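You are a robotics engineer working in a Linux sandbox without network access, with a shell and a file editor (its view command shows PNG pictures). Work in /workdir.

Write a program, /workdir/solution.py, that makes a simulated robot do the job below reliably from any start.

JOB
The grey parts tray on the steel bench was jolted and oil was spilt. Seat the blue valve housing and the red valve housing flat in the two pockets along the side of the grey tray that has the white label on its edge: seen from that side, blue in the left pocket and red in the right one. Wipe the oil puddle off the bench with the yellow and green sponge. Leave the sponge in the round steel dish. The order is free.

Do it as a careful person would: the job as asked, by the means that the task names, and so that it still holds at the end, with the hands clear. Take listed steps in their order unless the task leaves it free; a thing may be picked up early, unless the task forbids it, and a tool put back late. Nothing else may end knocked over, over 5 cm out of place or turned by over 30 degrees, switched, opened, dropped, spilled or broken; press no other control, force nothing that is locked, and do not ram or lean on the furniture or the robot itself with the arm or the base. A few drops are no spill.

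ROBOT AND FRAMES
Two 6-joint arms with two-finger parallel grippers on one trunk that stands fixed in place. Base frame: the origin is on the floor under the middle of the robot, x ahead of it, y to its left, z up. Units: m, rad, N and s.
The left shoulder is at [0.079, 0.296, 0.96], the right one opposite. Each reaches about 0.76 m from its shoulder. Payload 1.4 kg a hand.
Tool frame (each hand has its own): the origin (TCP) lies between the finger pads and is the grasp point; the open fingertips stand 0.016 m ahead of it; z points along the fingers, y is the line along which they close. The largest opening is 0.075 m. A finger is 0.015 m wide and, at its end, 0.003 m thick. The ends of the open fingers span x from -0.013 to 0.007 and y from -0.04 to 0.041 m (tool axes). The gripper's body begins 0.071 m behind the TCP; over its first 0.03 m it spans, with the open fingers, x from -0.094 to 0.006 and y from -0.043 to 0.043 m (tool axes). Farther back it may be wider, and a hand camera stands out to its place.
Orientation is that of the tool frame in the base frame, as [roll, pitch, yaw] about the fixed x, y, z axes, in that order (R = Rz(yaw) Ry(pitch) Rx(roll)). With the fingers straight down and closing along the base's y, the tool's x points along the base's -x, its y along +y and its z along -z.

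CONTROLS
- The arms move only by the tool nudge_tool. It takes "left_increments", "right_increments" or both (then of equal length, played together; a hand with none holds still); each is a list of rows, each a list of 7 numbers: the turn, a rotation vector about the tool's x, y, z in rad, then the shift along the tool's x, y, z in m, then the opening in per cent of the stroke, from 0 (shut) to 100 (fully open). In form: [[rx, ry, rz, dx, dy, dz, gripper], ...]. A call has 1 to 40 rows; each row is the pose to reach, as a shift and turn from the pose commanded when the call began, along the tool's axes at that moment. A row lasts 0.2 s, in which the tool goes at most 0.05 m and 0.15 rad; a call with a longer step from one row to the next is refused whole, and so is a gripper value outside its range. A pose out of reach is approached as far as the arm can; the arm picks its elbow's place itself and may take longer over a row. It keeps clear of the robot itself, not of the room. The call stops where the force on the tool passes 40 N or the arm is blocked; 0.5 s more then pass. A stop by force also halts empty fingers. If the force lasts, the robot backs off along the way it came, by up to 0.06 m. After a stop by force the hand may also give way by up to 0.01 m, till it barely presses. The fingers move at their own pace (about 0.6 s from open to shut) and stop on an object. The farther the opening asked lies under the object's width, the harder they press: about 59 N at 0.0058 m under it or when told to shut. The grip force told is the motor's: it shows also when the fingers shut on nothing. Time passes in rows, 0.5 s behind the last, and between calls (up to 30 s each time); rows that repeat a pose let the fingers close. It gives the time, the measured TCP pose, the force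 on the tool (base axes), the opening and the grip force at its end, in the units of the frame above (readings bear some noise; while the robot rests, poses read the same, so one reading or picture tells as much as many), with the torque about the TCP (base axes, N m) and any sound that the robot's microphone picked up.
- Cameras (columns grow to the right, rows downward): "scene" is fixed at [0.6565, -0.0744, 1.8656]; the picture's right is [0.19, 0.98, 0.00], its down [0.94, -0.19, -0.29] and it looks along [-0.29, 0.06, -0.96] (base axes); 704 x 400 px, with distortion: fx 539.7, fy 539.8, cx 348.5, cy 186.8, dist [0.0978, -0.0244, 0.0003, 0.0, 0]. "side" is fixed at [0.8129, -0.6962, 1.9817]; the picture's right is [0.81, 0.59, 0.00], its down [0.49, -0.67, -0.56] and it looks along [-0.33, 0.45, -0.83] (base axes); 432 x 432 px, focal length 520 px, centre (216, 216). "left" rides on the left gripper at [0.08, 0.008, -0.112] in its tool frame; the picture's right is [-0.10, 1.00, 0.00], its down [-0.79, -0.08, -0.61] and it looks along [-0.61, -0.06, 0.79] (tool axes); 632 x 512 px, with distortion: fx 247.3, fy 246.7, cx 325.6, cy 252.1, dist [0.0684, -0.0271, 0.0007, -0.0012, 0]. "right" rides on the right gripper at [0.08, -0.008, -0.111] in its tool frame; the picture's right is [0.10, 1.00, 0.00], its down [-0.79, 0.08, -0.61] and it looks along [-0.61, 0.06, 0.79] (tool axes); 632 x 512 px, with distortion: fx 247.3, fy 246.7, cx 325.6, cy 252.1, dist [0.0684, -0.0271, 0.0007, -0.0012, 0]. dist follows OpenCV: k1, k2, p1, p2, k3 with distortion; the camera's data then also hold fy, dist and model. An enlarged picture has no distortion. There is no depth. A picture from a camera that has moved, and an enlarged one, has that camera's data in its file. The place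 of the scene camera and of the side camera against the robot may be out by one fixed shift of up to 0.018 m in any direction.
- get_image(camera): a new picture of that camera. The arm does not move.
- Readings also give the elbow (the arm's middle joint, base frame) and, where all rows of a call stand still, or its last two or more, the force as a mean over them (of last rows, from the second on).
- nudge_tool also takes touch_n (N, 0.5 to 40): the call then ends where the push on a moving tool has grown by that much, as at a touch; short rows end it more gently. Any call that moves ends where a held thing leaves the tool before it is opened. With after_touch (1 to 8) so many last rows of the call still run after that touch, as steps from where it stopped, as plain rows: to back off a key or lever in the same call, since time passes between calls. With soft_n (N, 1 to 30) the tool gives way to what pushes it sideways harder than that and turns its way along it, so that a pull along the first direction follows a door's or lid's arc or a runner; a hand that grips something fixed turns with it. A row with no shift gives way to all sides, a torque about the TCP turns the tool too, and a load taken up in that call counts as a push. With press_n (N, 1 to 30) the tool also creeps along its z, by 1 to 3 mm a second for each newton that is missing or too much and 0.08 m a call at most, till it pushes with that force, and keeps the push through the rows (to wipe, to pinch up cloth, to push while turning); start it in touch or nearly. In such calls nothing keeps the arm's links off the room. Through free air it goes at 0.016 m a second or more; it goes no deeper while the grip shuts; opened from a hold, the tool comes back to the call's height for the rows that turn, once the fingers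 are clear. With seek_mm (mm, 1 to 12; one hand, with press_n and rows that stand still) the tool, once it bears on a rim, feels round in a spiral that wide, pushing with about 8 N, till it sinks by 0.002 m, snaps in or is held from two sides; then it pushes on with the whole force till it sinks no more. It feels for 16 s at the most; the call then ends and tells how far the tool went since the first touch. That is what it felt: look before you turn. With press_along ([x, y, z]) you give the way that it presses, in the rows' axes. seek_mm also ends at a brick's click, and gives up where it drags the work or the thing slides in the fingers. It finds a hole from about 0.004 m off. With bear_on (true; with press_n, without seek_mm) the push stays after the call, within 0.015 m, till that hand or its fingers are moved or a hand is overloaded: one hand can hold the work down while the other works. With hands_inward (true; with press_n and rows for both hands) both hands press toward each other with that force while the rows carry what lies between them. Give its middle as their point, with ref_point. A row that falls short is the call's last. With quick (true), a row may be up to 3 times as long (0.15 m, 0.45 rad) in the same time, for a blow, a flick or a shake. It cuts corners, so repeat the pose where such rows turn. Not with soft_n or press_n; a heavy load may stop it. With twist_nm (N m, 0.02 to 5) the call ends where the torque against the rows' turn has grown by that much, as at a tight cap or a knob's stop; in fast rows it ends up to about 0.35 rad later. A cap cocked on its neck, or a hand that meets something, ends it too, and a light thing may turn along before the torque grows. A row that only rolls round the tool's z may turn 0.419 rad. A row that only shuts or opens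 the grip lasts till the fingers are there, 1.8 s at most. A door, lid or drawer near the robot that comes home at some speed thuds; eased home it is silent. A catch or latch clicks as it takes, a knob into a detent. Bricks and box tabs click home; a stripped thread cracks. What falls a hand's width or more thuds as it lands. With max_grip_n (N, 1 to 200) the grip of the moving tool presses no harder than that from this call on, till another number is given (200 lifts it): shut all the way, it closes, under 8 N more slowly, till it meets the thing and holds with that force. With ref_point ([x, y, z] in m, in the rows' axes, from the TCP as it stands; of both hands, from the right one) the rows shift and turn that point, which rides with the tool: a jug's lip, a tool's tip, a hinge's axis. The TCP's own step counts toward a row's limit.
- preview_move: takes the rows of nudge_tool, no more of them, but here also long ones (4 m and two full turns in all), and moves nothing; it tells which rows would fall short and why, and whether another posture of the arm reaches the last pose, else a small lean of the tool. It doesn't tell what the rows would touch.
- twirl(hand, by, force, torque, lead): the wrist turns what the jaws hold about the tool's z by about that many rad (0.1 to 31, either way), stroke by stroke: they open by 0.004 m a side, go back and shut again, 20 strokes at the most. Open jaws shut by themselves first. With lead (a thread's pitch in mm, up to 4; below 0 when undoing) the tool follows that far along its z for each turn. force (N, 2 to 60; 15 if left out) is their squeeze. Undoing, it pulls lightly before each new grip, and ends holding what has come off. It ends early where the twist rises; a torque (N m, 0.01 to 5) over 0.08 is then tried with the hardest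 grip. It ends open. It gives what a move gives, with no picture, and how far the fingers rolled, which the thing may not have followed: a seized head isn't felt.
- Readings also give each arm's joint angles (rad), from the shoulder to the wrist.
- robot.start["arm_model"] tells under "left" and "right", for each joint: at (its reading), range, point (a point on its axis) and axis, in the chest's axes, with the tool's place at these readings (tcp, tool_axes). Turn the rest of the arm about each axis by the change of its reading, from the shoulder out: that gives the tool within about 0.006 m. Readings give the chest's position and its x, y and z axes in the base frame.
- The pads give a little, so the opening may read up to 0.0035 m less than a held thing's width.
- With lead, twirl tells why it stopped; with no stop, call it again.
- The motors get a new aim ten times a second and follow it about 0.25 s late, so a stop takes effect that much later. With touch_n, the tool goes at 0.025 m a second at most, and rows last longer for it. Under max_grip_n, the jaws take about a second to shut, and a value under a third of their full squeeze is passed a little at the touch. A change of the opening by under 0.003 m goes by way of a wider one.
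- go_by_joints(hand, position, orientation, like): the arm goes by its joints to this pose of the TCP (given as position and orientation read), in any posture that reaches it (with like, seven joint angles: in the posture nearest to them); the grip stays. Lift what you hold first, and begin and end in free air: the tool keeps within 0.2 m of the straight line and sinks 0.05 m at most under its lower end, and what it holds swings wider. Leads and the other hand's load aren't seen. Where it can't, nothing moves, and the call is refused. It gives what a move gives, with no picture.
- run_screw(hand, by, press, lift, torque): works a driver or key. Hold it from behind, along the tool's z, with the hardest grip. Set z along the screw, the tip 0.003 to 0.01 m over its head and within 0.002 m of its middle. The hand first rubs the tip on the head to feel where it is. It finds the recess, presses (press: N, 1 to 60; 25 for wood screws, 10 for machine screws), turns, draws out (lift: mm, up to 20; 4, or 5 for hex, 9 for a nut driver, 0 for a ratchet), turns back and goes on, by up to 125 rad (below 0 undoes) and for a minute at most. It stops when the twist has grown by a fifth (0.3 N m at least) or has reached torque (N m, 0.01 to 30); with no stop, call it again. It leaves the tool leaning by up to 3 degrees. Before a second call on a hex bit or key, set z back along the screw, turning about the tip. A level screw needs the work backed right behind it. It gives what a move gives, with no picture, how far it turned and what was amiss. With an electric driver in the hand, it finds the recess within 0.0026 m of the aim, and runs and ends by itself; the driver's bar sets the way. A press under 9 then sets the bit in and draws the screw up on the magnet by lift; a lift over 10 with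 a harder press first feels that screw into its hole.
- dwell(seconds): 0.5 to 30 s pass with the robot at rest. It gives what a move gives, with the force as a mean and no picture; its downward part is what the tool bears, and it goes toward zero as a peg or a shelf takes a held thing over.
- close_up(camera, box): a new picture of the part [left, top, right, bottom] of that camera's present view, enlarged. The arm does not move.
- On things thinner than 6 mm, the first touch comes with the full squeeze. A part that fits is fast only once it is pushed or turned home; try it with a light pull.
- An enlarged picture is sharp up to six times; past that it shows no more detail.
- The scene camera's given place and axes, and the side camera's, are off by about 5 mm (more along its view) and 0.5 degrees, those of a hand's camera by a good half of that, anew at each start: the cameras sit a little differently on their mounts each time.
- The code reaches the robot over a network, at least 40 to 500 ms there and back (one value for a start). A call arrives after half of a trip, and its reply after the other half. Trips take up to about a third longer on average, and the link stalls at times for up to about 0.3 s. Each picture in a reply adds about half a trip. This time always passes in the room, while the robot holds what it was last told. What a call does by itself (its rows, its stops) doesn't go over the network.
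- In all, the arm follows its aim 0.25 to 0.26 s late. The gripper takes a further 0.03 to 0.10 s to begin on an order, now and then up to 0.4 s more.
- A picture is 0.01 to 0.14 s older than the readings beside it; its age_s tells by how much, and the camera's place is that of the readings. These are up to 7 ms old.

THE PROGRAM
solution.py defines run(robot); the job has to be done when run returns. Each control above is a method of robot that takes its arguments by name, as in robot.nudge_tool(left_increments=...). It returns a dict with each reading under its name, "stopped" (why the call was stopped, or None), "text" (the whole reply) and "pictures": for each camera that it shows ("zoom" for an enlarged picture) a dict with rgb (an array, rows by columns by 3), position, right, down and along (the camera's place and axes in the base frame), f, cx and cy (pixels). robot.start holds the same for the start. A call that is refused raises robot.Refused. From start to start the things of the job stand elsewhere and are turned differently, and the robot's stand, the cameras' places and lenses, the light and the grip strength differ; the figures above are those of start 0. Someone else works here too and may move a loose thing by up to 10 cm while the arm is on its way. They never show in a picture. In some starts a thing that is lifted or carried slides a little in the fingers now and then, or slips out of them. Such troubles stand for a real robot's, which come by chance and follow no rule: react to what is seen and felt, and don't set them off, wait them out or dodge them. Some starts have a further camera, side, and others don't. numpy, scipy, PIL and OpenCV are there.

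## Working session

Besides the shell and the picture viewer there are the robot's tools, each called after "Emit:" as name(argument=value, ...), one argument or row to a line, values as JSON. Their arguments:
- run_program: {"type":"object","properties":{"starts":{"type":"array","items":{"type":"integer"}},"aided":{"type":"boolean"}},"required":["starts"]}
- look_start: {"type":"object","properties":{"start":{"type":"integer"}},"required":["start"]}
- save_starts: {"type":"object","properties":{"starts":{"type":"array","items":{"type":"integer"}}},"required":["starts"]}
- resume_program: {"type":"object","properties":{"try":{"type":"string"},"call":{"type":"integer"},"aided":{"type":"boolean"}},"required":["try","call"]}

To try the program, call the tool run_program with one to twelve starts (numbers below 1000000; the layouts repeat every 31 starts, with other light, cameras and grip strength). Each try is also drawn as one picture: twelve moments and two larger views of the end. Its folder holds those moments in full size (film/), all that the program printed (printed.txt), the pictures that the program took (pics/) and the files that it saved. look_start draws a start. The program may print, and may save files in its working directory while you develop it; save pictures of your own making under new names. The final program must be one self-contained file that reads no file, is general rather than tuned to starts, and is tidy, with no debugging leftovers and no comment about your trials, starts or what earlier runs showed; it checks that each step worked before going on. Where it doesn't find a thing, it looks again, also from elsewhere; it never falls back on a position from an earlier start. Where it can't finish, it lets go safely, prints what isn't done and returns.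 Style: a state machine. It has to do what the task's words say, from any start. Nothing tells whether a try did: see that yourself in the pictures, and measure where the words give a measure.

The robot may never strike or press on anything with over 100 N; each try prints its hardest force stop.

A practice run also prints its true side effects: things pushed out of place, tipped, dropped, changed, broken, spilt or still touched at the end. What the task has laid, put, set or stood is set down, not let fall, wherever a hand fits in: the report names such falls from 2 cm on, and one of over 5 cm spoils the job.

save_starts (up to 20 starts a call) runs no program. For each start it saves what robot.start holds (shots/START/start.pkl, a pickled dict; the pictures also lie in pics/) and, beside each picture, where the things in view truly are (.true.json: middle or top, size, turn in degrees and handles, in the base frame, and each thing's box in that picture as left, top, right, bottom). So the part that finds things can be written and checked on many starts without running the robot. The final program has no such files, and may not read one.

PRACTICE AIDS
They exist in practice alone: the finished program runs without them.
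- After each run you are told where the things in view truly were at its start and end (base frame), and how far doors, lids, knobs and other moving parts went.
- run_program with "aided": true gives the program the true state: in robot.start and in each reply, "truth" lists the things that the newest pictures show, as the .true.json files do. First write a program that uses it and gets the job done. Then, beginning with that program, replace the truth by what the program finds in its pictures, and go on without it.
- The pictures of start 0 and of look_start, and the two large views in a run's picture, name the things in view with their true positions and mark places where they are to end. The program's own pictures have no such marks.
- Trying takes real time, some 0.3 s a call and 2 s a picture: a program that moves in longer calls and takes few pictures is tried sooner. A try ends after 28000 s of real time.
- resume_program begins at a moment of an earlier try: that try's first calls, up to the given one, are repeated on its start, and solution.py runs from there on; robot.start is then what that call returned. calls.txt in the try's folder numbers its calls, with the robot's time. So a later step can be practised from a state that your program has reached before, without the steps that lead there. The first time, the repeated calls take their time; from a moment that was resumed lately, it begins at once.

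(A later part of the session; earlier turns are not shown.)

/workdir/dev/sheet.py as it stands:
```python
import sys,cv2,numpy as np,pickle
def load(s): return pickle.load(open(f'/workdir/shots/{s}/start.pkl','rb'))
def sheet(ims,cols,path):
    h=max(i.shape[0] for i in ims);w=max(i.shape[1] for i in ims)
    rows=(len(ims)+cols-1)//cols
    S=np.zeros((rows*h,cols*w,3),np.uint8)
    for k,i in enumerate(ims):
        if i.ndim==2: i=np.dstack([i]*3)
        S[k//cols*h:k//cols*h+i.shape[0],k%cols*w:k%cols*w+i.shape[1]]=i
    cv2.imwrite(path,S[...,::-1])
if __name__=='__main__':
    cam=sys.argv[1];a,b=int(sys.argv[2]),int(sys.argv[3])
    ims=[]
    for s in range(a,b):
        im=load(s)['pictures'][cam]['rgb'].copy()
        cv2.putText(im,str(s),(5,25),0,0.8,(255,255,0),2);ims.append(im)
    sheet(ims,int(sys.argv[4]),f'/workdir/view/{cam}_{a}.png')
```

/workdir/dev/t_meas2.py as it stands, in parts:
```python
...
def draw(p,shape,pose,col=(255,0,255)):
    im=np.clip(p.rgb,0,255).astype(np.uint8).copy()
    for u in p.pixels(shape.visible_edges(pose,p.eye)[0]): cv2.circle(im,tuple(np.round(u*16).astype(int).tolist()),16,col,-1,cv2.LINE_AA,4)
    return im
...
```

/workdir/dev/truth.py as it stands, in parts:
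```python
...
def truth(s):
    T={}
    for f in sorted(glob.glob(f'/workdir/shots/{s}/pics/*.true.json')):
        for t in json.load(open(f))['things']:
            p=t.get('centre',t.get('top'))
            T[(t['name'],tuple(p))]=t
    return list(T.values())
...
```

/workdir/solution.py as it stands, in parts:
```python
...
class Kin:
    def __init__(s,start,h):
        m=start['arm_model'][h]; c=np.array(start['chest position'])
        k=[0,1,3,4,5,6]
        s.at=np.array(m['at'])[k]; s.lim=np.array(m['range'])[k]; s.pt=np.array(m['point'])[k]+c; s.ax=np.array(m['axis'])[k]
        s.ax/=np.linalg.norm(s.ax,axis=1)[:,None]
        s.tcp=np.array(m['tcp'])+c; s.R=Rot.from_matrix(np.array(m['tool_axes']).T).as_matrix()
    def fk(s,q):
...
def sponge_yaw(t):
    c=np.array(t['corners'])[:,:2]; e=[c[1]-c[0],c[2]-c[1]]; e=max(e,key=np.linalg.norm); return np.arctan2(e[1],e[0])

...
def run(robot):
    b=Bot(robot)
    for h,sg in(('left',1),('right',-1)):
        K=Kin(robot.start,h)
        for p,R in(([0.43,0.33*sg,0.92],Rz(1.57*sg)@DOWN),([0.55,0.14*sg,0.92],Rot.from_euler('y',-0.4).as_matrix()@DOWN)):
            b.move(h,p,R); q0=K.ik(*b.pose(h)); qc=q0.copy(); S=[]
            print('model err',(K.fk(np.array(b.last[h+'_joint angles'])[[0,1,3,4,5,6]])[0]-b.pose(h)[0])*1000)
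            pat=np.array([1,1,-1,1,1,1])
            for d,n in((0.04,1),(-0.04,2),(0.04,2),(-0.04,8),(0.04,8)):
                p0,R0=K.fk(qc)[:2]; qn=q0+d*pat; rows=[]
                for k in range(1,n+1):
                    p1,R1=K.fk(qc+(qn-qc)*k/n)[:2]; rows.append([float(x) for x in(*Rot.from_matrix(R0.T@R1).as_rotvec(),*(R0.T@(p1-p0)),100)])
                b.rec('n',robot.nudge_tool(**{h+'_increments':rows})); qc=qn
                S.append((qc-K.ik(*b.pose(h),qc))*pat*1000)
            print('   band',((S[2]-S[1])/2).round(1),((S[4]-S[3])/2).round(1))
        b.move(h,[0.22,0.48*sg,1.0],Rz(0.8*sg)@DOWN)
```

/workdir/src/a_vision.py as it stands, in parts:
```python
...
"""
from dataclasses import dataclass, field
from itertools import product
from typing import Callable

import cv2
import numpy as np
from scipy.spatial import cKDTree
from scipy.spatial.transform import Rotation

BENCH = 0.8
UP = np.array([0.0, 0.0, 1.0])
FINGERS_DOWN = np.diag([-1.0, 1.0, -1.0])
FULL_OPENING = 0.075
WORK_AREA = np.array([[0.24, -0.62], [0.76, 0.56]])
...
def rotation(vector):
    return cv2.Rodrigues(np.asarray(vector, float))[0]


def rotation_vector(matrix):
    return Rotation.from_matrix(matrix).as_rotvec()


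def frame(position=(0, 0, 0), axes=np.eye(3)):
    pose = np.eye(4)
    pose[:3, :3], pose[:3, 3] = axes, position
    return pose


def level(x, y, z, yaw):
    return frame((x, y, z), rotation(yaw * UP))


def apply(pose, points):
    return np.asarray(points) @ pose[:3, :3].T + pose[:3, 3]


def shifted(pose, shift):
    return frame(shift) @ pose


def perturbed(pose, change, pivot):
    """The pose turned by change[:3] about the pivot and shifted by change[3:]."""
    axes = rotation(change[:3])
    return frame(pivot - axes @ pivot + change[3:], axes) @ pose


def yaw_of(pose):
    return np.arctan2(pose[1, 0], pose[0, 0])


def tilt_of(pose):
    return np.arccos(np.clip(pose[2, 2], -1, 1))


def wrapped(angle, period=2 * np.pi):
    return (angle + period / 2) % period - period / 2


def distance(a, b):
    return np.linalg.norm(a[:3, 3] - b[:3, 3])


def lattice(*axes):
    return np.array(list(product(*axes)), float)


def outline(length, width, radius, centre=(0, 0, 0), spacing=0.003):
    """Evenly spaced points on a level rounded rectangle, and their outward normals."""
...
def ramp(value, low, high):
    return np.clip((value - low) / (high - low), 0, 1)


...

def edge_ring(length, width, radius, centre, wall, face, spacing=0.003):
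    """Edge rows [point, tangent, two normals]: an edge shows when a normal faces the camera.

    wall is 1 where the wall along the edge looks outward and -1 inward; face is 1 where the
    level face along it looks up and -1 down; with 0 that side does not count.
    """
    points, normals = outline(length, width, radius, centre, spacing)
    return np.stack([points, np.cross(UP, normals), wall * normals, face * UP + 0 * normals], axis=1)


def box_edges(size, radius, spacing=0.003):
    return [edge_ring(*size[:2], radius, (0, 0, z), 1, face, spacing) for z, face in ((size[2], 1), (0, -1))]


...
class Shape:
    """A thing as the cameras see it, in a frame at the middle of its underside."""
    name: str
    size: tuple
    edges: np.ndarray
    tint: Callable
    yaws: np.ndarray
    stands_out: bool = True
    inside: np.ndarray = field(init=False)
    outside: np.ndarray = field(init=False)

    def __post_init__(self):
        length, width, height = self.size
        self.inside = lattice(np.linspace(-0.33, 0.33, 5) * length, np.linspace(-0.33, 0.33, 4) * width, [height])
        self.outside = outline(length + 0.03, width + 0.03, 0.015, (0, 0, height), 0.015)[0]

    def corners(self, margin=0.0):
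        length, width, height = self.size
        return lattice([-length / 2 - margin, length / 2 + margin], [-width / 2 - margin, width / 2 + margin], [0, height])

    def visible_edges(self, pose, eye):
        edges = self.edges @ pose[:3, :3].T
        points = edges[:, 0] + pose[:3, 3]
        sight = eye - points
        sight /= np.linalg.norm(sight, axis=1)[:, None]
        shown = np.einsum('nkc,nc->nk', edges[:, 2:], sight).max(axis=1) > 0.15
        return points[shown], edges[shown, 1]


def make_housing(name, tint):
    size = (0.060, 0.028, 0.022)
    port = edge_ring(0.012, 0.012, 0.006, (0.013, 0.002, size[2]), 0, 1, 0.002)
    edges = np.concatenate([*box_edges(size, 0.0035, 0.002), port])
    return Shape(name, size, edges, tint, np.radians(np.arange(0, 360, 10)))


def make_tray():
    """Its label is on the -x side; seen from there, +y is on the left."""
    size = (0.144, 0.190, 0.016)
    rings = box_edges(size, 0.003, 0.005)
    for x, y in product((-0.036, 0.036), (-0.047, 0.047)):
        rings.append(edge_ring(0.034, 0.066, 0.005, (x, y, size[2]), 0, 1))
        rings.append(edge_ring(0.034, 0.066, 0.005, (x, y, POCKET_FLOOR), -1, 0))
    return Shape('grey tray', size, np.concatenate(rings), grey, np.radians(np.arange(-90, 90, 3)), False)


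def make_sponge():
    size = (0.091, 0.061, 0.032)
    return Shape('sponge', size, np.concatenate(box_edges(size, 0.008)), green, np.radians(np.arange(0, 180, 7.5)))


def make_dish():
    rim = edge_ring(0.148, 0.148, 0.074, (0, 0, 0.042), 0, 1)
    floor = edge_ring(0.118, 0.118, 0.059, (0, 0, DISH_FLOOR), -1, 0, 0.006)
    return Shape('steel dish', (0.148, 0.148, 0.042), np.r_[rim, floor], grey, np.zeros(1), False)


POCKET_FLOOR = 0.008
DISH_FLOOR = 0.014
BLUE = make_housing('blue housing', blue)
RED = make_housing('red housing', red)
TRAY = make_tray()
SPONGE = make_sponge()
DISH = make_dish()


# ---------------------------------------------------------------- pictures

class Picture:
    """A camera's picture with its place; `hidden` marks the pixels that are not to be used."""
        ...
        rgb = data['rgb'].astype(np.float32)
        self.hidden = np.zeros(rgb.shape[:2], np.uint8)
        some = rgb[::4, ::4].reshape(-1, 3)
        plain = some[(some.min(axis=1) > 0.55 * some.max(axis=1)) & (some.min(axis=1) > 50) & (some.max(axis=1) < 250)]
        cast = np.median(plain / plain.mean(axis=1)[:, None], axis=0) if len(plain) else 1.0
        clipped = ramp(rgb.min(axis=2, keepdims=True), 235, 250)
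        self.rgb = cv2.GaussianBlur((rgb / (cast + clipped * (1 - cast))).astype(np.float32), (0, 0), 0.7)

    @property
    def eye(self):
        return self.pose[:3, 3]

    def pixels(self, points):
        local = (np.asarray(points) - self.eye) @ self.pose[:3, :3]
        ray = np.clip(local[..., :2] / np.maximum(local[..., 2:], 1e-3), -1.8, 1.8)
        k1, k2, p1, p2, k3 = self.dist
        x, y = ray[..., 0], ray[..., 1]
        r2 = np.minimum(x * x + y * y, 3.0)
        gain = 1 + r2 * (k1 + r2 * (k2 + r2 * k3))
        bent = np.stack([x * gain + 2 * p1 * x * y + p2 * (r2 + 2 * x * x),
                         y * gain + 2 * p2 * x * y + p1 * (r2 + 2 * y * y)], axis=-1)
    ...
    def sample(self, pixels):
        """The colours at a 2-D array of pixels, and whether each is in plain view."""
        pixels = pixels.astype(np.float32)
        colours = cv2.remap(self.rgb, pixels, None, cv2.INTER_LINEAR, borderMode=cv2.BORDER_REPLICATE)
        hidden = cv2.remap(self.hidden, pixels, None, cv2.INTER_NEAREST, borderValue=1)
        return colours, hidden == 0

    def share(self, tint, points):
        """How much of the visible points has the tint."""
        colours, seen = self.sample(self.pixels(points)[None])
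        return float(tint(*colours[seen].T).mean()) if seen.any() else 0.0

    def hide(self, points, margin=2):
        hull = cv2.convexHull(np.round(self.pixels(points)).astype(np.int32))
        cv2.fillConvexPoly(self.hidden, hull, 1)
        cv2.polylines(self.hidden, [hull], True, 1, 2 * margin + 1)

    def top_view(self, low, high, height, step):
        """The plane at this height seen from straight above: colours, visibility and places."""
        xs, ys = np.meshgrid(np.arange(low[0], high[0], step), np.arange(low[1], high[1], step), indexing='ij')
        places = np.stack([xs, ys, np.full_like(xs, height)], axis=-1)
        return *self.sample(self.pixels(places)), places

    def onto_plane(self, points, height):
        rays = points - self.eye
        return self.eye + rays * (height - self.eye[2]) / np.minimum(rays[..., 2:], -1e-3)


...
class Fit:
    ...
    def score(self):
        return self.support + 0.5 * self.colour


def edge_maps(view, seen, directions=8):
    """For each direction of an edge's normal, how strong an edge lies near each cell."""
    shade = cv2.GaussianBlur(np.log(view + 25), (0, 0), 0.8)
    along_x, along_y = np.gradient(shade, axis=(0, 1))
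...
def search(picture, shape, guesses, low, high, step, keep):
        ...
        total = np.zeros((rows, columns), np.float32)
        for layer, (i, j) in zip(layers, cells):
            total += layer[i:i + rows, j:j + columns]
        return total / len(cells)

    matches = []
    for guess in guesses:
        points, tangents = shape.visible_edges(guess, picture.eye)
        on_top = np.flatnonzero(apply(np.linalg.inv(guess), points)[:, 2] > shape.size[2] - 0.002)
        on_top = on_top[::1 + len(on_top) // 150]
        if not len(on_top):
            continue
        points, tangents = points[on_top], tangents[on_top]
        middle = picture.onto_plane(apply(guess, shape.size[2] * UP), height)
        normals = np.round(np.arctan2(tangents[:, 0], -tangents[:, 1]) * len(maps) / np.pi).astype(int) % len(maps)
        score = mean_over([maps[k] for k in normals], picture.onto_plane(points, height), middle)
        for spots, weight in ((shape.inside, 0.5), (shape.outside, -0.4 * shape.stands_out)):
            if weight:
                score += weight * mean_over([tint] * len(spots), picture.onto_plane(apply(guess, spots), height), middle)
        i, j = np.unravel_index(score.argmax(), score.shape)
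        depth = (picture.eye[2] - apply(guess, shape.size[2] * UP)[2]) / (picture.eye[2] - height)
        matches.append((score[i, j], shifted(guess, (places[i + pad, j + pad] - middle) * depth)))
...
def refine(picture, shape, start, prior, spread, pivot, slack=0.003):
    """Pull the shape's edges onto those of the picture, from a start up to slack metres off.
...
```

View /workdir/view/a.png

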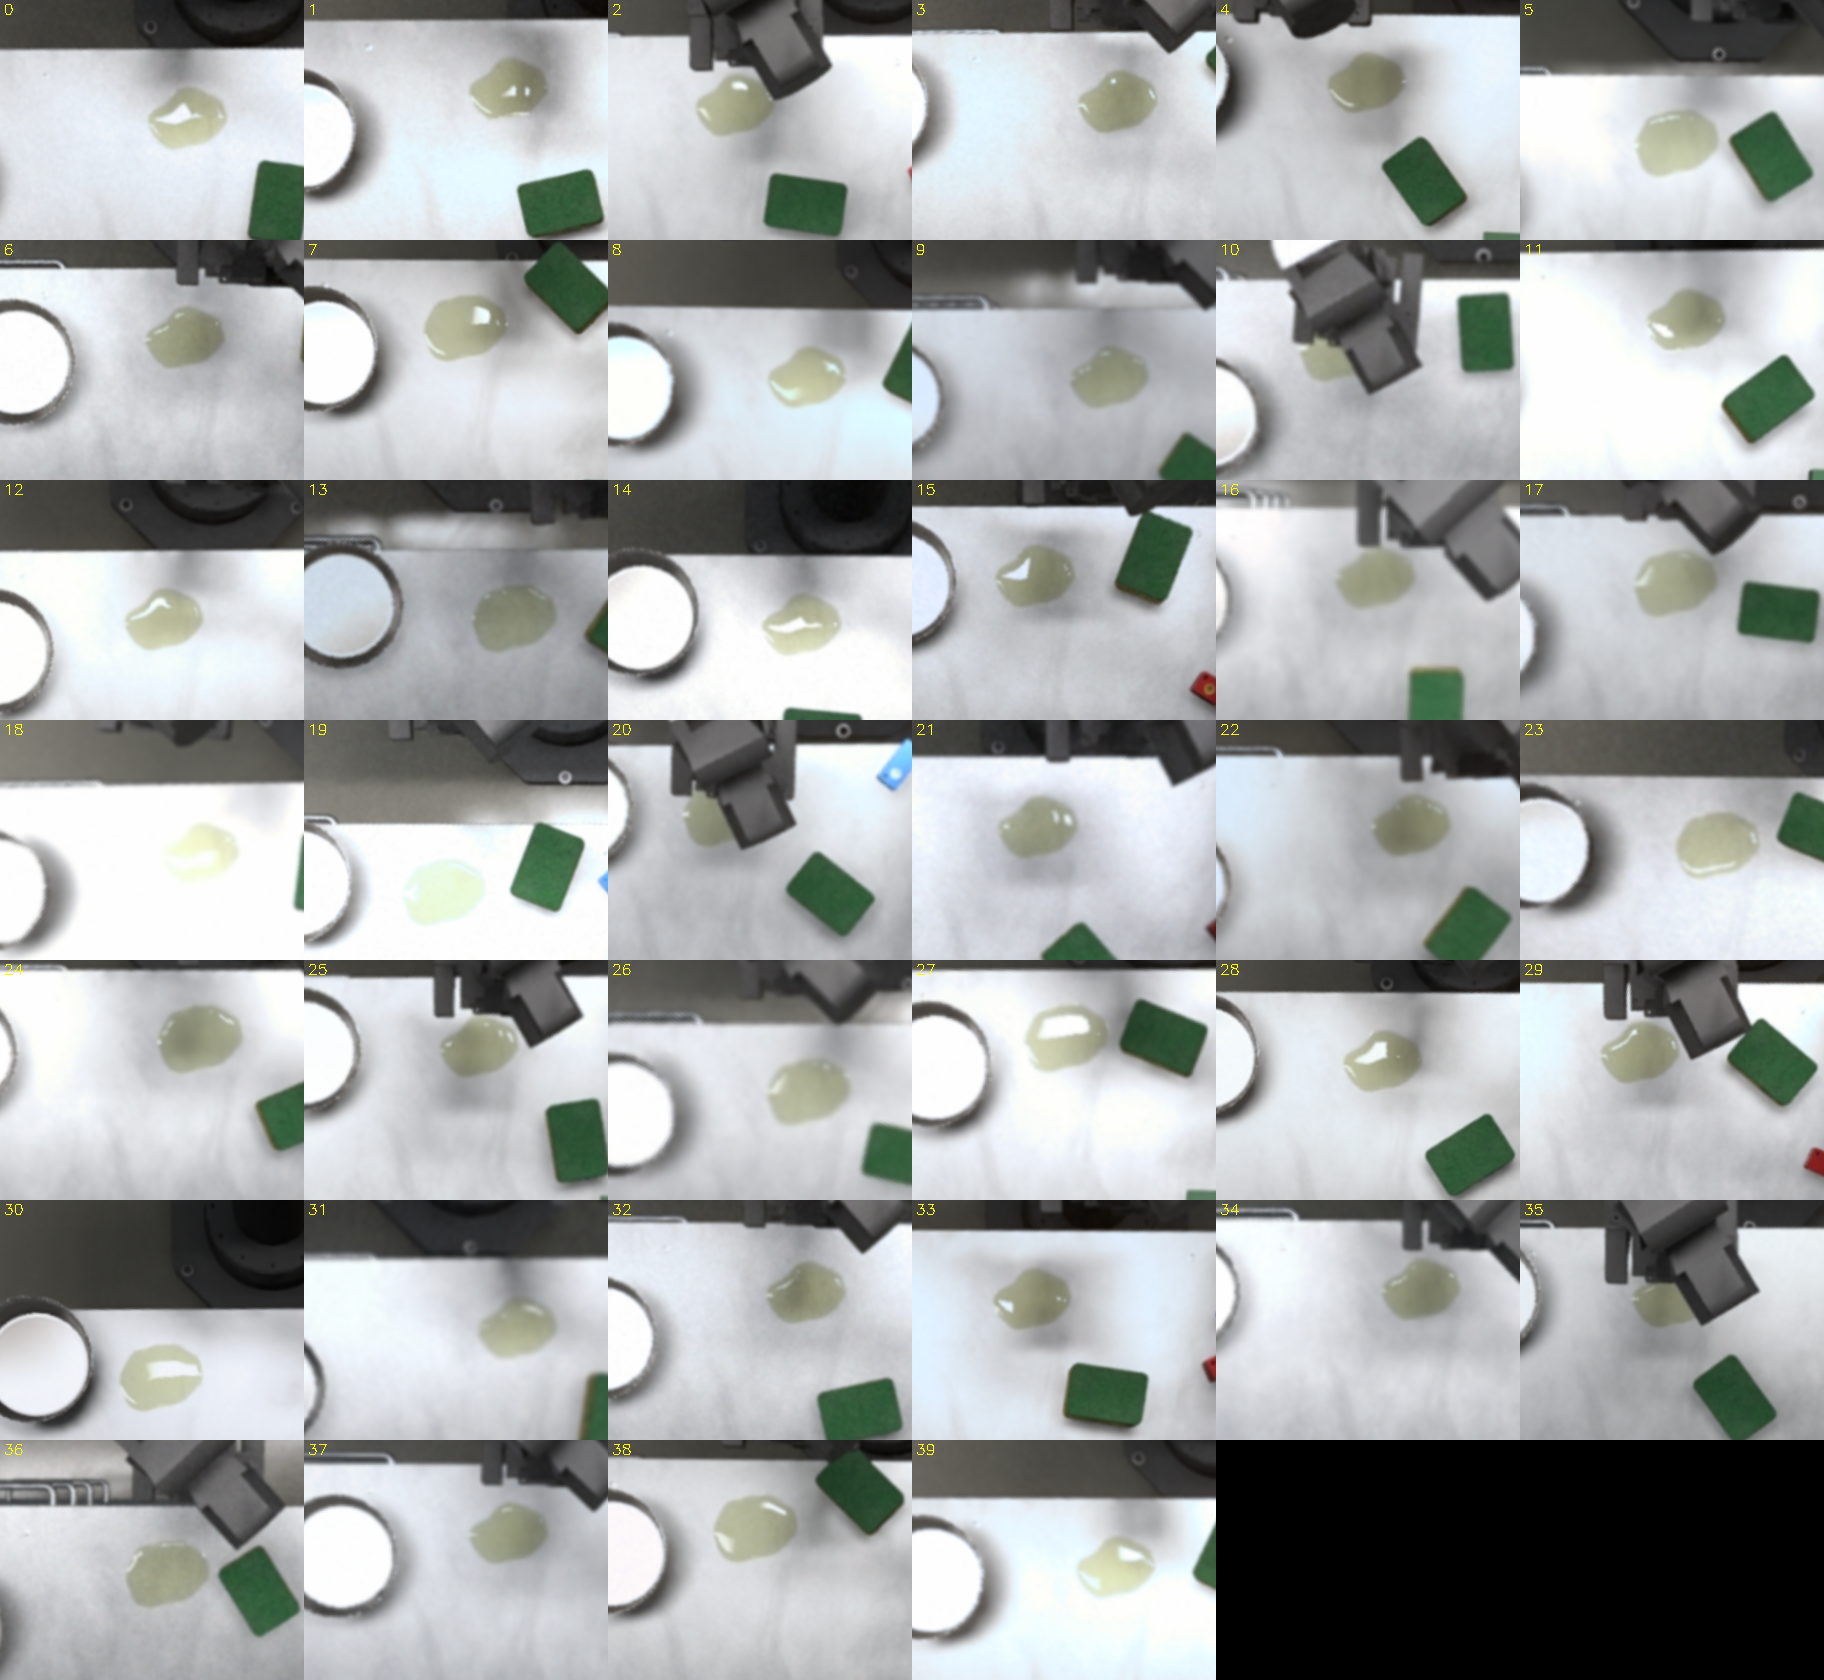

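```bash
cd /workdir; cp src/a_vision.py dev/a_vision_v0.py; python3 - <<'E'
import re
s=open('src/a_vision.py').read()
s=s.replace('''from dataclasses import dataclass, field
from itertools import product
from typing import Callable

import cv2
import numpy as np
from scipy.spatial import cKDTree
from scipy.spatial.transform import Rotation
''','''from collections import Counter
from dataclasses import dataclass, field
from enum import Enum, auto
from itertools import product
from typing import Callable

import cv2
import numpy as np
from numpy.linalg import inv, norm
from scipy.spatial.transform import Rotation
''').replace('np.linalg.norm','norm').replace('np.linalg.inv','inv')
s=s.replace('''def perturbed(''','''def raised(pose, height):
    return shifted(pose, height * UP)


def perturbed(''')
s=s.replace('''def lattice(''','''def sideways(a, b):
    return norm(a[:2, 3] - b[:2, 3])


def angle_between(a, b):
    return norm(rotation_vector(a[:3, :3] @ b[:3, :3].T))


def tool_pose(position, yaw, lean=(0, 0, 0)):
    """Fingers down, then leaned by a rotation vector, then turned about the vertical."""
    return frame(position, rotation(yaw * UP) @ rotation(lean) @ FINGERS_DOWN)


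def tool_path(start, goal, stride):
    """Poses along the straight line; the yaw never goes round the back, where the wrist cannot."""
    ends = []
    for pose in (start, goal):
        yaw = np.arctan2(-pose[0, 1], pose[1, 1])
        ends.append(np.r_[pose[:3, 3], yaw, rotation_vector(rotation(-yaw * UP) @ pose[:3, :3] @ FINGERS_DOWN)])
    count = int(max(distance(start, goal) / stride, norm(ends[1][3:] - ends[0][3:]) / 0.1)) + 1
    return [tool_pose(row[:3], row[3], row[4:]) for row in np.linspace(*ends, count + 1)]


def lattice(''')
s=s.replace('''def edge_ring(''','''def oily(r, g, b):
    return ramp((np.minimum(r, g) - b) / (g + 15), 0.03, 0.09) * ramp(abs(r - g) / (g + 15), 0.14, 0.08)


def edge_ring(''')
s=s.replace('''    size: tuple
    edges''','''    size: tuple
    radius: float
    edges''')
a=s.index('def make_housing'); b=s.index('# ---------------------------------------------------------------- pictures')
s=s[:a]+'''def make_housing(name, tint):
    size, radius = (0.060, 0.028, 0.022), 0.0035
    port = edge_ring(0.0124, 0.0124, 0.0062, (0.0133, 0.002, size[2]), 0, 1, 0.002)
    edges = np.concatenate([*box_edges(size, radius, 0.002), port])
    return Shape(name, size, radius, edges, tint, np.radians(np.arange(0, 360, 10)))


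def make_tray():
    """Its label is on the -x side; seen from there, +y is on the left."""
    size, radius = (0.144, 0.190, 0.016), 0.003
    rings = box_edges(size, radius, 0.005)
    for x, y in product((-POCKET_X, POCKET_X), (-POCKET_Y, POCKET_Y)):
        rings.append(edge_ring(0.034, 0.066, 0.005, (x, y, size[2]), 0, 1))
        rings.append(edge_ring(0.034, 0.066, 0.005, (x, y, POCKET_FLOOR), -1, 0))
    return Shape('grey tray', size, radius, np.concatenate(rings), grey, np.radians(np.arange(-90, 90, 3)), False)


def make_sponge():
    size, radius = (0.095, 0.065, 0.032), 0.010
    top = edge_ring(0.094, 0.064, radius, (0, 0, 0.0305), 0, 1)
    seam = edge_ring(0.095, 0.065, radius, (0, 0, 0.024), 1, 0, 0.005)
    foot = edge_ring(0.093, 0.063, radius, (0, 0, 0.002), 1, 0, 0.005)
    return Shape('sponge', size, radius, np.r_[top, seam, foot], green, np.radians(np.arange(0, 180, 7.5)))


def make_dish():
    rim = edge_ring(0.149, 0.149, 0.0745, (0, 0, 0.042), 0, 1)
    floor = edge_ring(0.126, 0.126, 0.063, (0, 0, DISH_FLOOR), -1, 0, 0.006)
    return Shape('steel dish', (0.150, 0.150, 0.042), 0.075, np.r_[rim, floor], grey, np.zeros(1), False)


def make_open_fingers():
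    """The outline of both fingers as the hand's camera sees it, in the tool's frame."""
    z = np.arange(-0.030, 0.0125, 0.0015)
    far, near, thickness = (np.interp(z, FINGER[:, 0], FINGER[:, k]) for k in (1, 2, 3))
    inner = np.c_[far, np.full_like(z, FULL_OPENING / 2), z]
    outer = np.c_[near, FULL_OPENING / 2 + thickness, z]
    tip = np.linspace((0.002, FULL_OPENING / 2 + 0.0005, 0.0155), (0.002, FULL_OPENING / 2 + 0.002, 0.0155), 4)
    edges = []
    for line, side in product((inner, outer, tip), (-1, 1)):
        points = line * [1, side, 1]
        tangents = np.gradient(points, axis=0)
        facing = np.broadcast_to([0.6, 0, -0.8], points.shape)
        edges.append(np.stack([points, tangents / norm(tangents, axis=1)[:, None], facing, facing], axis=1))
    return Shape('fingers', (0.02, FULL_OPENING, 0.016), 0, np.concatenate(edges), grey, np.zeros(1), False)


# Cross-sections of a finger in the tool's frame: z, least x, greatest x, thickness behind the pad.
FINGER = np.array([[-0.071, -0.0600, 0.007, 0.0230], [-0.050, -0.0550, 0.007, 0.0230],
                   [-0.035, -0.0435, 0.007, 0.0180], [-0.026, -0.0360, 0.007, 0.0132],
                   [-0.020, -0.0310, 0.007, 0.0100], [-0.012, -0.0240, 0.007, 0.0078],
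                   [-0.003, -0.0186, 0.007, 0.0054], [0.0095, -0.0110, 0.007, 0.0030],
                   [0.0125, -0.0075, 0.007, 0.0024], [0.0160, -0.0010, 0.002, 0.0020]])
POCKET_X, POCKET_Y, POCKET_FLOOR = 0.036, 0.047, 0.008
DISH_FLOOR = 0.014
BLUE = make_housing('blue housing', blue)
RED = make_housing('red housing', red)
TRAY = make_tray()
SPONGE = make_sponge()
DISH = make_dish()
OPEN_FINGERS = make_open_fingers()


'''+s[b:]
open('src/a_vision.py','w').write(s)
E
cat > dev/t_fing.py <<'E'
import sys,time,pickle; sys.path[:0]=['/workdir/dev','/workdir/src']
from a_vision import *
from sheet import load,sheet; from t_meas2 import draw
def rp(r,h): return frame(r[h+'_position'],Rotation.from_euler('xyz',r[h+'_orientation']).as_matrix())
SP=np.array([.003,.003,.003,.004,.004,.004])
def fit(p,T):
    f=refine(p,OPEN_FINGERS,T,T,SP,p.eye,0.005); return f,(inv(T)@f.pose)[:3,3]*1000
for h in('left','right'):
    o=[]
    for s in range(40):
        d=load(s); f,e=fit(Picture(d['pictures'][h]),rp(d,h)); o.append([f.support,*e])
    o=np.array(o); g=o[:,0]>0.55; print(h,g.sum(),np.median(o[:,0]),o[g].mean(0),o[g].std(0))
ims=[]
for run in('004_start0','004_start8','005_start7','005_start4'):
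    last=None; h='left' if run<'005' else 'right'
    for t,r in pickle.load(open(f'runs/{run}/log.pkl','rb')):
        if 'left_position' in r: last=r
        if t.startswith(('hover','at')) and last[h+'_opening']>0.074:
            p=Picture(list(r['pictures'].values())[0]); f,e=fit(p,rp(last,h)); print(run,t,round(f.support,2),e.round(1))
            if t.endswith('_z'): ims.append(draw(p,OPEN_FINGERS,f.pose))
sheet(ims[:6],3,'/workdir/view/b.png')
E
python3 dev/t_fing.py
```

```text
left 40 0.8353013501297426 [ 0.8364 -0.1482  0.0833  0.2519] [0.0143 2.2235 2.1631 2.5642]
right 40 0.8493905144294497 [ 0.8476 -0.054  -0.4642  0.9203] [0.0157 2.9258 1.8269 2.7034]
005_start7 hover 0.87 [-1.2  0.3 -0.6]
005_start7 hover_z 0.88 [-1.5  0.5 -0.2]
005_start7 at 0.86 [-1.3 -0.4 -1.2]
005_start4 hover 0.86 [-0.8  1.5 -0.8]
005_start4 hover_z 0.86 [-1.   1.7 -0. ]
005_start4 at 0.74 [-1.1  1.3 -0.6]
```

View /workdir/view/b.png

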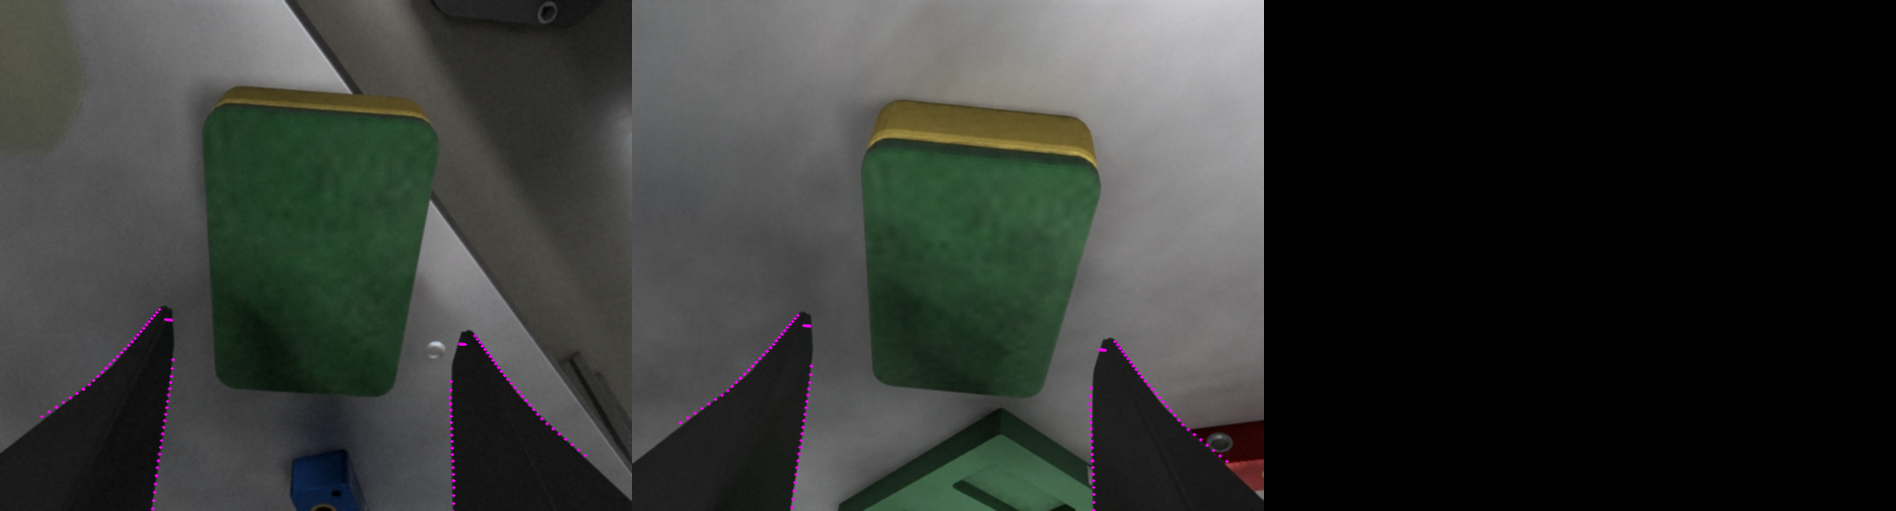

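```bash
cd /workdir; python3 - <<'E'
s=open('src/a_vision.py').read()
s=s.replace("tip = np.linspace((0.002, FULL_OPENING / 2 + 0.0005, 0.0155), (0.002, FULL_OPENING / 2 + 0.002, 0.0155), 4)","tip = np.linspace((0.007, FULL_OPENING / 2 + 0.0005, 0.0125), (0.007, FULL_OPENING / 2 + 0.002, 0.0125), 4)")
s=s.replace('''    def hide(self, points, margin=2):''','''    def box_around(self, points):
        """The part of the picture that shows the points, for a close-up."""
        pixels, size = self.pixels(points), np.array(self.hidden.shape[::-1])
        low = np.clip(pixels.min(axis=0), 0, size - 60)
        return [int(value) for value in (*low, *np.clip(pixels.max(axis=0), low + 60, size))]

    def hide(self, points, margin=2):''')
s=s.replace('''    def corners(self, margin=0.0):''','''    @property
    def top(self):
        return self.size[2] * UP

    def corners(self, margin=0.0):''').replace('apply(guess, shape.size[2] * UP)','apply(guess, shape.top)')
s+='''

def match(picture, shape, guesses, low, high, spread, step=0.002):
    """The few best fits of the shape within the area, best first."""
    fits = [refine(picture, shape, pose, pose, spread, apply(pose, shape.top), 2.5 * step)
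            for pose in search(picture, shape, guesses, low, high, step, 3)]
    return sorted(fits, key=lambda fit: -fit.score)


def patches(mask, places, least_area):
    """The connected patches of a top view's mask, each as an array of places, largest first."""
    cell = norm(places[0, 1] - places[0, 0]) ** 2
    count, labels, stats, _ = cv2.connectedComponentsWithStats(mask.astype(np.uint8))
    large = [k for k in range(1, count) if stats[k, cv2.CC_STAT_AREA] * cell >= least_area]
    return sorted((places[labels == k] for k in large), key=len, reverse=True)


def oil_patches(picture, low, high, least_area):
    view, seen, places = picture.top_view(low, high, BENCH, 0.002)
    if not seen.any():
        return []
    view = cv2.GaussianBlur(view, (0, 0), 0.8)
    bright = view[..., 1] > 0.5 * np.median(view[seen][:, 1])
    return patches(seen & bright & (oily(*view.transpose(2, 0, 1)) > 0.5), places, least_area)


def find_puddle(picture, low, high):
    """The largest oil-coloured patch that has bare steel all round it."""
    for patch in oil_patches(picture, low, high, 0.001):
        middle = patch.mean(axis=0)
        hull = cv2.convexHull(patch[:, :2].astype(np.float32))[:, 0]
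        around = np.c_[hull, np.full(len(hull), BENCH)]
        around += 0.01 * (around - middle) / norm(around - middle, axis=1)[:, None]
        if np.ptp(hull, axis=0).max() < 0.2 and picture.share(grey, around) - picture.share(oily, around) > 0.7:
            return patch
    return None


def shows_label(picture, tray):
    """Whether the middle of the tray's -x wall is much whiter than the rest of that wall."""
    def brightness(ys):
        points = apply(tray, lattice([-TRAY.size[0] / 2], ys, np.linspace(0.004, 0.012, 5)))
        return picture.sample(picture.pixels(points)[None])[0].min(axis=2)

    beside = np.linspace(0.045, 0.08, 8)
    return np.percentile(brightness(np.linspace(-0.022, 0.022, 30)), 70) > 1.4 * np.median(brightness(np.r_[beside, -beside]))
'''
s=s.replace('''        return self.support + 0.5 * self.colour
''','''        return self.support + 0.5 * self.colour

    @property
    def good(self):
        return self.support > 0.55 and self.colour > 0.5
''')
open('src/a_vision.py','w').write(s)
E
cat > src/b_arms.py <<'E'


# ---------------------------------------------------------------- arms and hands

class Setback(Exception):
    """A step did not work, so the job has to be looked over again."""


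class Arm:
    """Kinematics of the six joints that move."""
    JOINTS = [0, 1, 3, 4, 5, 6]
    KEEP_OFF_LIMITS = np.array([0.03, 0.03, 0.2, 0.02, 0.03, 0.03])
    LEVER = 0.05

    def __init__(self, start, side):
        model = start['arm_model'][side]
        chest = frame(start['chest position'], np.transpose(start['chest axes']))
        self.home = np.array(model['at'])[self.JOINTS]
        limits = np.array(model['range'])[self.JOINTS]
        self.low, self.high = limits[:, 0] + self.KEEP_OFF_LIMITS, limits[:, 1] - self.KEEP_OFF_LIMITS
        self.points = apply(chest, np.array(model['point'])[self.JOINTS])
        axes = np.array(model['axis'])[self.JOINTS] @ chest[:3, :3].T
        self.axes = axes / norm(axes, axis=1)[:, None]
        self.tool = chest @ frame(model['tcp'], Rotation.from_matrix(np.transpose(model['tool_axes'])).as_matrix())

    def forward(self, angles):
        """The tool's pose, and each joint's point and axis."""
        turn, shift, points, axes = np.eye(3), np.zeros(3), [], []
        for point, axis, change in zip(self.points, self.axes, angles - self.home):
            points.append(turn @ point + shift)
            axes.append(turn @ axis)
            turn = turn @ rotation(axis * change)
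            shift = points[-1] - turn @ point
        return frame(shift, turn) @ self.tool, np.array(points), np.array(axes)

    def inverse(self, pose, seed):
        """The joint angles that come nearest to the pose; its position counts most."""
        angles = np.clip(seed, self.low, self.high)
        for _ in range(25):
            reached, points, axes = self.forward(angles)
            error = np.r_[pose[:3, 3] - reached[:3, 3], self.LEVER * rotation_vector(pose[:3, :3] @ reached[:3, :3].T)]
            slopes = np.r_[np.cross(axes, reached[:3, 3] - points).T, self.LEVER * axes.T]
            for _ in range(2):
                step = np.linalg.solve(slopes.T @ slopes + 1e-5 * np.eye(6), slopes.T @ error)
                slopes[:, ((angles <= self.low) & (step < 0)) | ((angles >= self.high) & (step > 0))] = 0
            if abs(step).max() < 1e-4:
                break
            angles = np.clip(angles + step * min(1, 0.4 / abs(step).max()), self.low, self.high)
        return angles

    def margin(self, pose):
        """How far the joints stay from their limits at the pose; negative if it is out of reach."""
        angles = self.inverse(pose, self.home)
        reached = self.forward(angles)[0]
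        if distance(pose, reached) > 0.001 or angle_between(pose, reached) > 0.01:
            return -1.0
        return np.minimum(angles - self.low, self.high - angles).min()


def finger_points(opening, side):
    """Corners of a finger's cross-sections, from its root to its tip, in the tool's frame."""
    return np.array([[(x, side * (opening / 2 + y), z) for x in (far, (far + near) / 2, near) for y in (0, thickness)]
                     for z, far, near, thickness in FINGER])


def hand_points(opening):
    """Points on the fingers, the gripper's body, the camera and the wrist, in the tool's frame."""
    fingers = np.r_[finger_points(opening, -1), finger_points(opening, 1)].reshape(-1, 3)
    body = lattice(np.linspace(-0.094, 0.01, 4), (-0.05, 0, 0.05), (-0.071, -0.11))
    camera = lattice((0.06, 0.105), (-0.03, 0.03), (-0.095, -0.135))
    wrist = lattice((-0.085, -0.005), (-0.04, 0.04), (-0.15, -0.2))
    return np.r_[fingers, body, camera, wrist]


class Camera:
    def __init__(self, robot, name):
        self.robot, self.name = robot, name
        self.lens = Picture(robot.start['pictures'][name])

    def picture(self, around=None):
        """A new picture: the whole view, or a close-up of the given points."""
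        if around is None:
            return Picture(self.robot.get_image(camera=self.name)['pictures'][self.name])
        return Picture(self.robot.close_up(camera=self.name, box=self.lens.box_around(around))['pictures']['zoom'])


class Hand:
    """One arm with its gripper and camera.

    The motors' readings are off by a turn about the tool's point and a shift. `correct` learns
    both from what the camera sees; `pose` and all goals are in the frame of the map.
    """
    FRICTION_BAND = np.array([3.5, 11, 6, 3.5, 5, 4.5]) / 1000
    ROWS_A_CALL = 18

    def __init__(self, robot, side):
        self.robot, self.side = robot, side
        self.arm, self.camera = Arm(robot.start, side), Camera(robot, side)
        self.turn_error, self.shift_error, self.doubt = np.eye(3), np.zeros(3), 0.04
        self.load, self.in_hand = None, None
        self.wanted_opening = FULL_OPENING
        self.read(robot.start)
        self.aim, self.slack = self.angles, np.zeros(6)
        lens = self.camera.lens
        self.mount = inv(self.reading) @ lens.pose
        fingers = refine(lens, OPEN_FINGERS, self.reading, self.reading, np.repeat([0.003, 0.004], 3), lens.eye, 0.005)
        self.mount_error = inv(fingers.pose) @ self.reading if fingers.support > 0.7 else np.eye(4)
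        sign = 1 if side == 'left' else -1
        self.parking = tool_pose((0.22, 0.48 * sign, 1.0), 0.8 * sign)

    def read(self, reply):
        def value(name):
            return reply[f'{self.side}_{name}']

        self.reading = frame(value('position'), Rotation.from_euler('xyz', value('orientation')).as_matrix())
        self.angles = self.arm.inverse(self.reading, np.array(value('joint angles'))[Arm.JOINTS])
        self.opening = value('opening')

    @property
    def pose(self):
        return frame(self.reading[:3, 3] + self.shift_error, self.turn_error @ self.reading[:3, :3])

    @property
    def load_pose(self):
        return self.pose @ self.in_hand

    def as_read(self, pose):
        return frame(pose[:3, 3] - self.shift_error, self.turn_error.T @ pose[:3, :3])

    def correct(self, correction):
        pose = correction @ self.pose
        self.shift_error = pose[:3, 3] - self.reading[:3, 3]
        self.turn_error = Rotation.from_matrix(pose[:3, :3] @ self.reading[:3, :3].T).as_matrix()
        self.doubt = 0.018

    def margin(self, pose):
        return self.arm.margin(self.as_read(pose))

    def holding(self, pose):
        """The tool's pose that puts the load at this pose."""
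        return pose @ inv(self.in_hand)

    def picture(self, around=None):
        self.camera.lens.pose = self.pose @ self.mount_error @ self.mount
        picture = self.camera.picture(around)
        picture.pose = self.pose @ self.mount_error @ inv(self.reading) @ picture.pose
        for side in (-1, 1):
            finger = finger_points(self.opening, side)
            for part in (finger[:5], finger[4:]):
                picture.hide(apply(self.pose, part.reshape(-1, 3)))
        picture.hide(apply(self.pose, lattice((-0.094, 0.008), (-0.055, 0.055), (-0.071, -0.13))))
        return picture

    def send(self, rows, **options):
        try:
            reply = self.robot.nudge_tool(**{f'{self.side}_increments': rows}, **options)
        except self.robot.Refused as refusal:
            raise Setback(f'a move was refused: {refusal}') from refusal
        self.read(reply)
        stop = reply['stopped']
        if stop:
            self.aim, self.slack = self.angles, np.zeros(6)
        if self.load is not None and self.opening < 0.012:
            name, self.load = self.load.name, None
            raise Setback(f'the {name} is not in the fingers')
        if stop and 'held thing' not in stop:
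            raise Setback(f'the {self.side} hand was stopped: {stop}')

    def row(self, change):
        return [float(value) for value in (*rotation_vector(change[:3, :3]), *change[:3, 3], 100 * self.wanted_opening / FULL_OPENING)]

    def follow(self, poses, **options):
        """Pass through the read poses; each joint is aimed past the dead band of its friction."""
        origin = last = self.arm.forward(self.aim)[0]
        angles, rows = self.angles, []
        for pose in poses:
            step = self.arm.inverse(pose, angles) - angles
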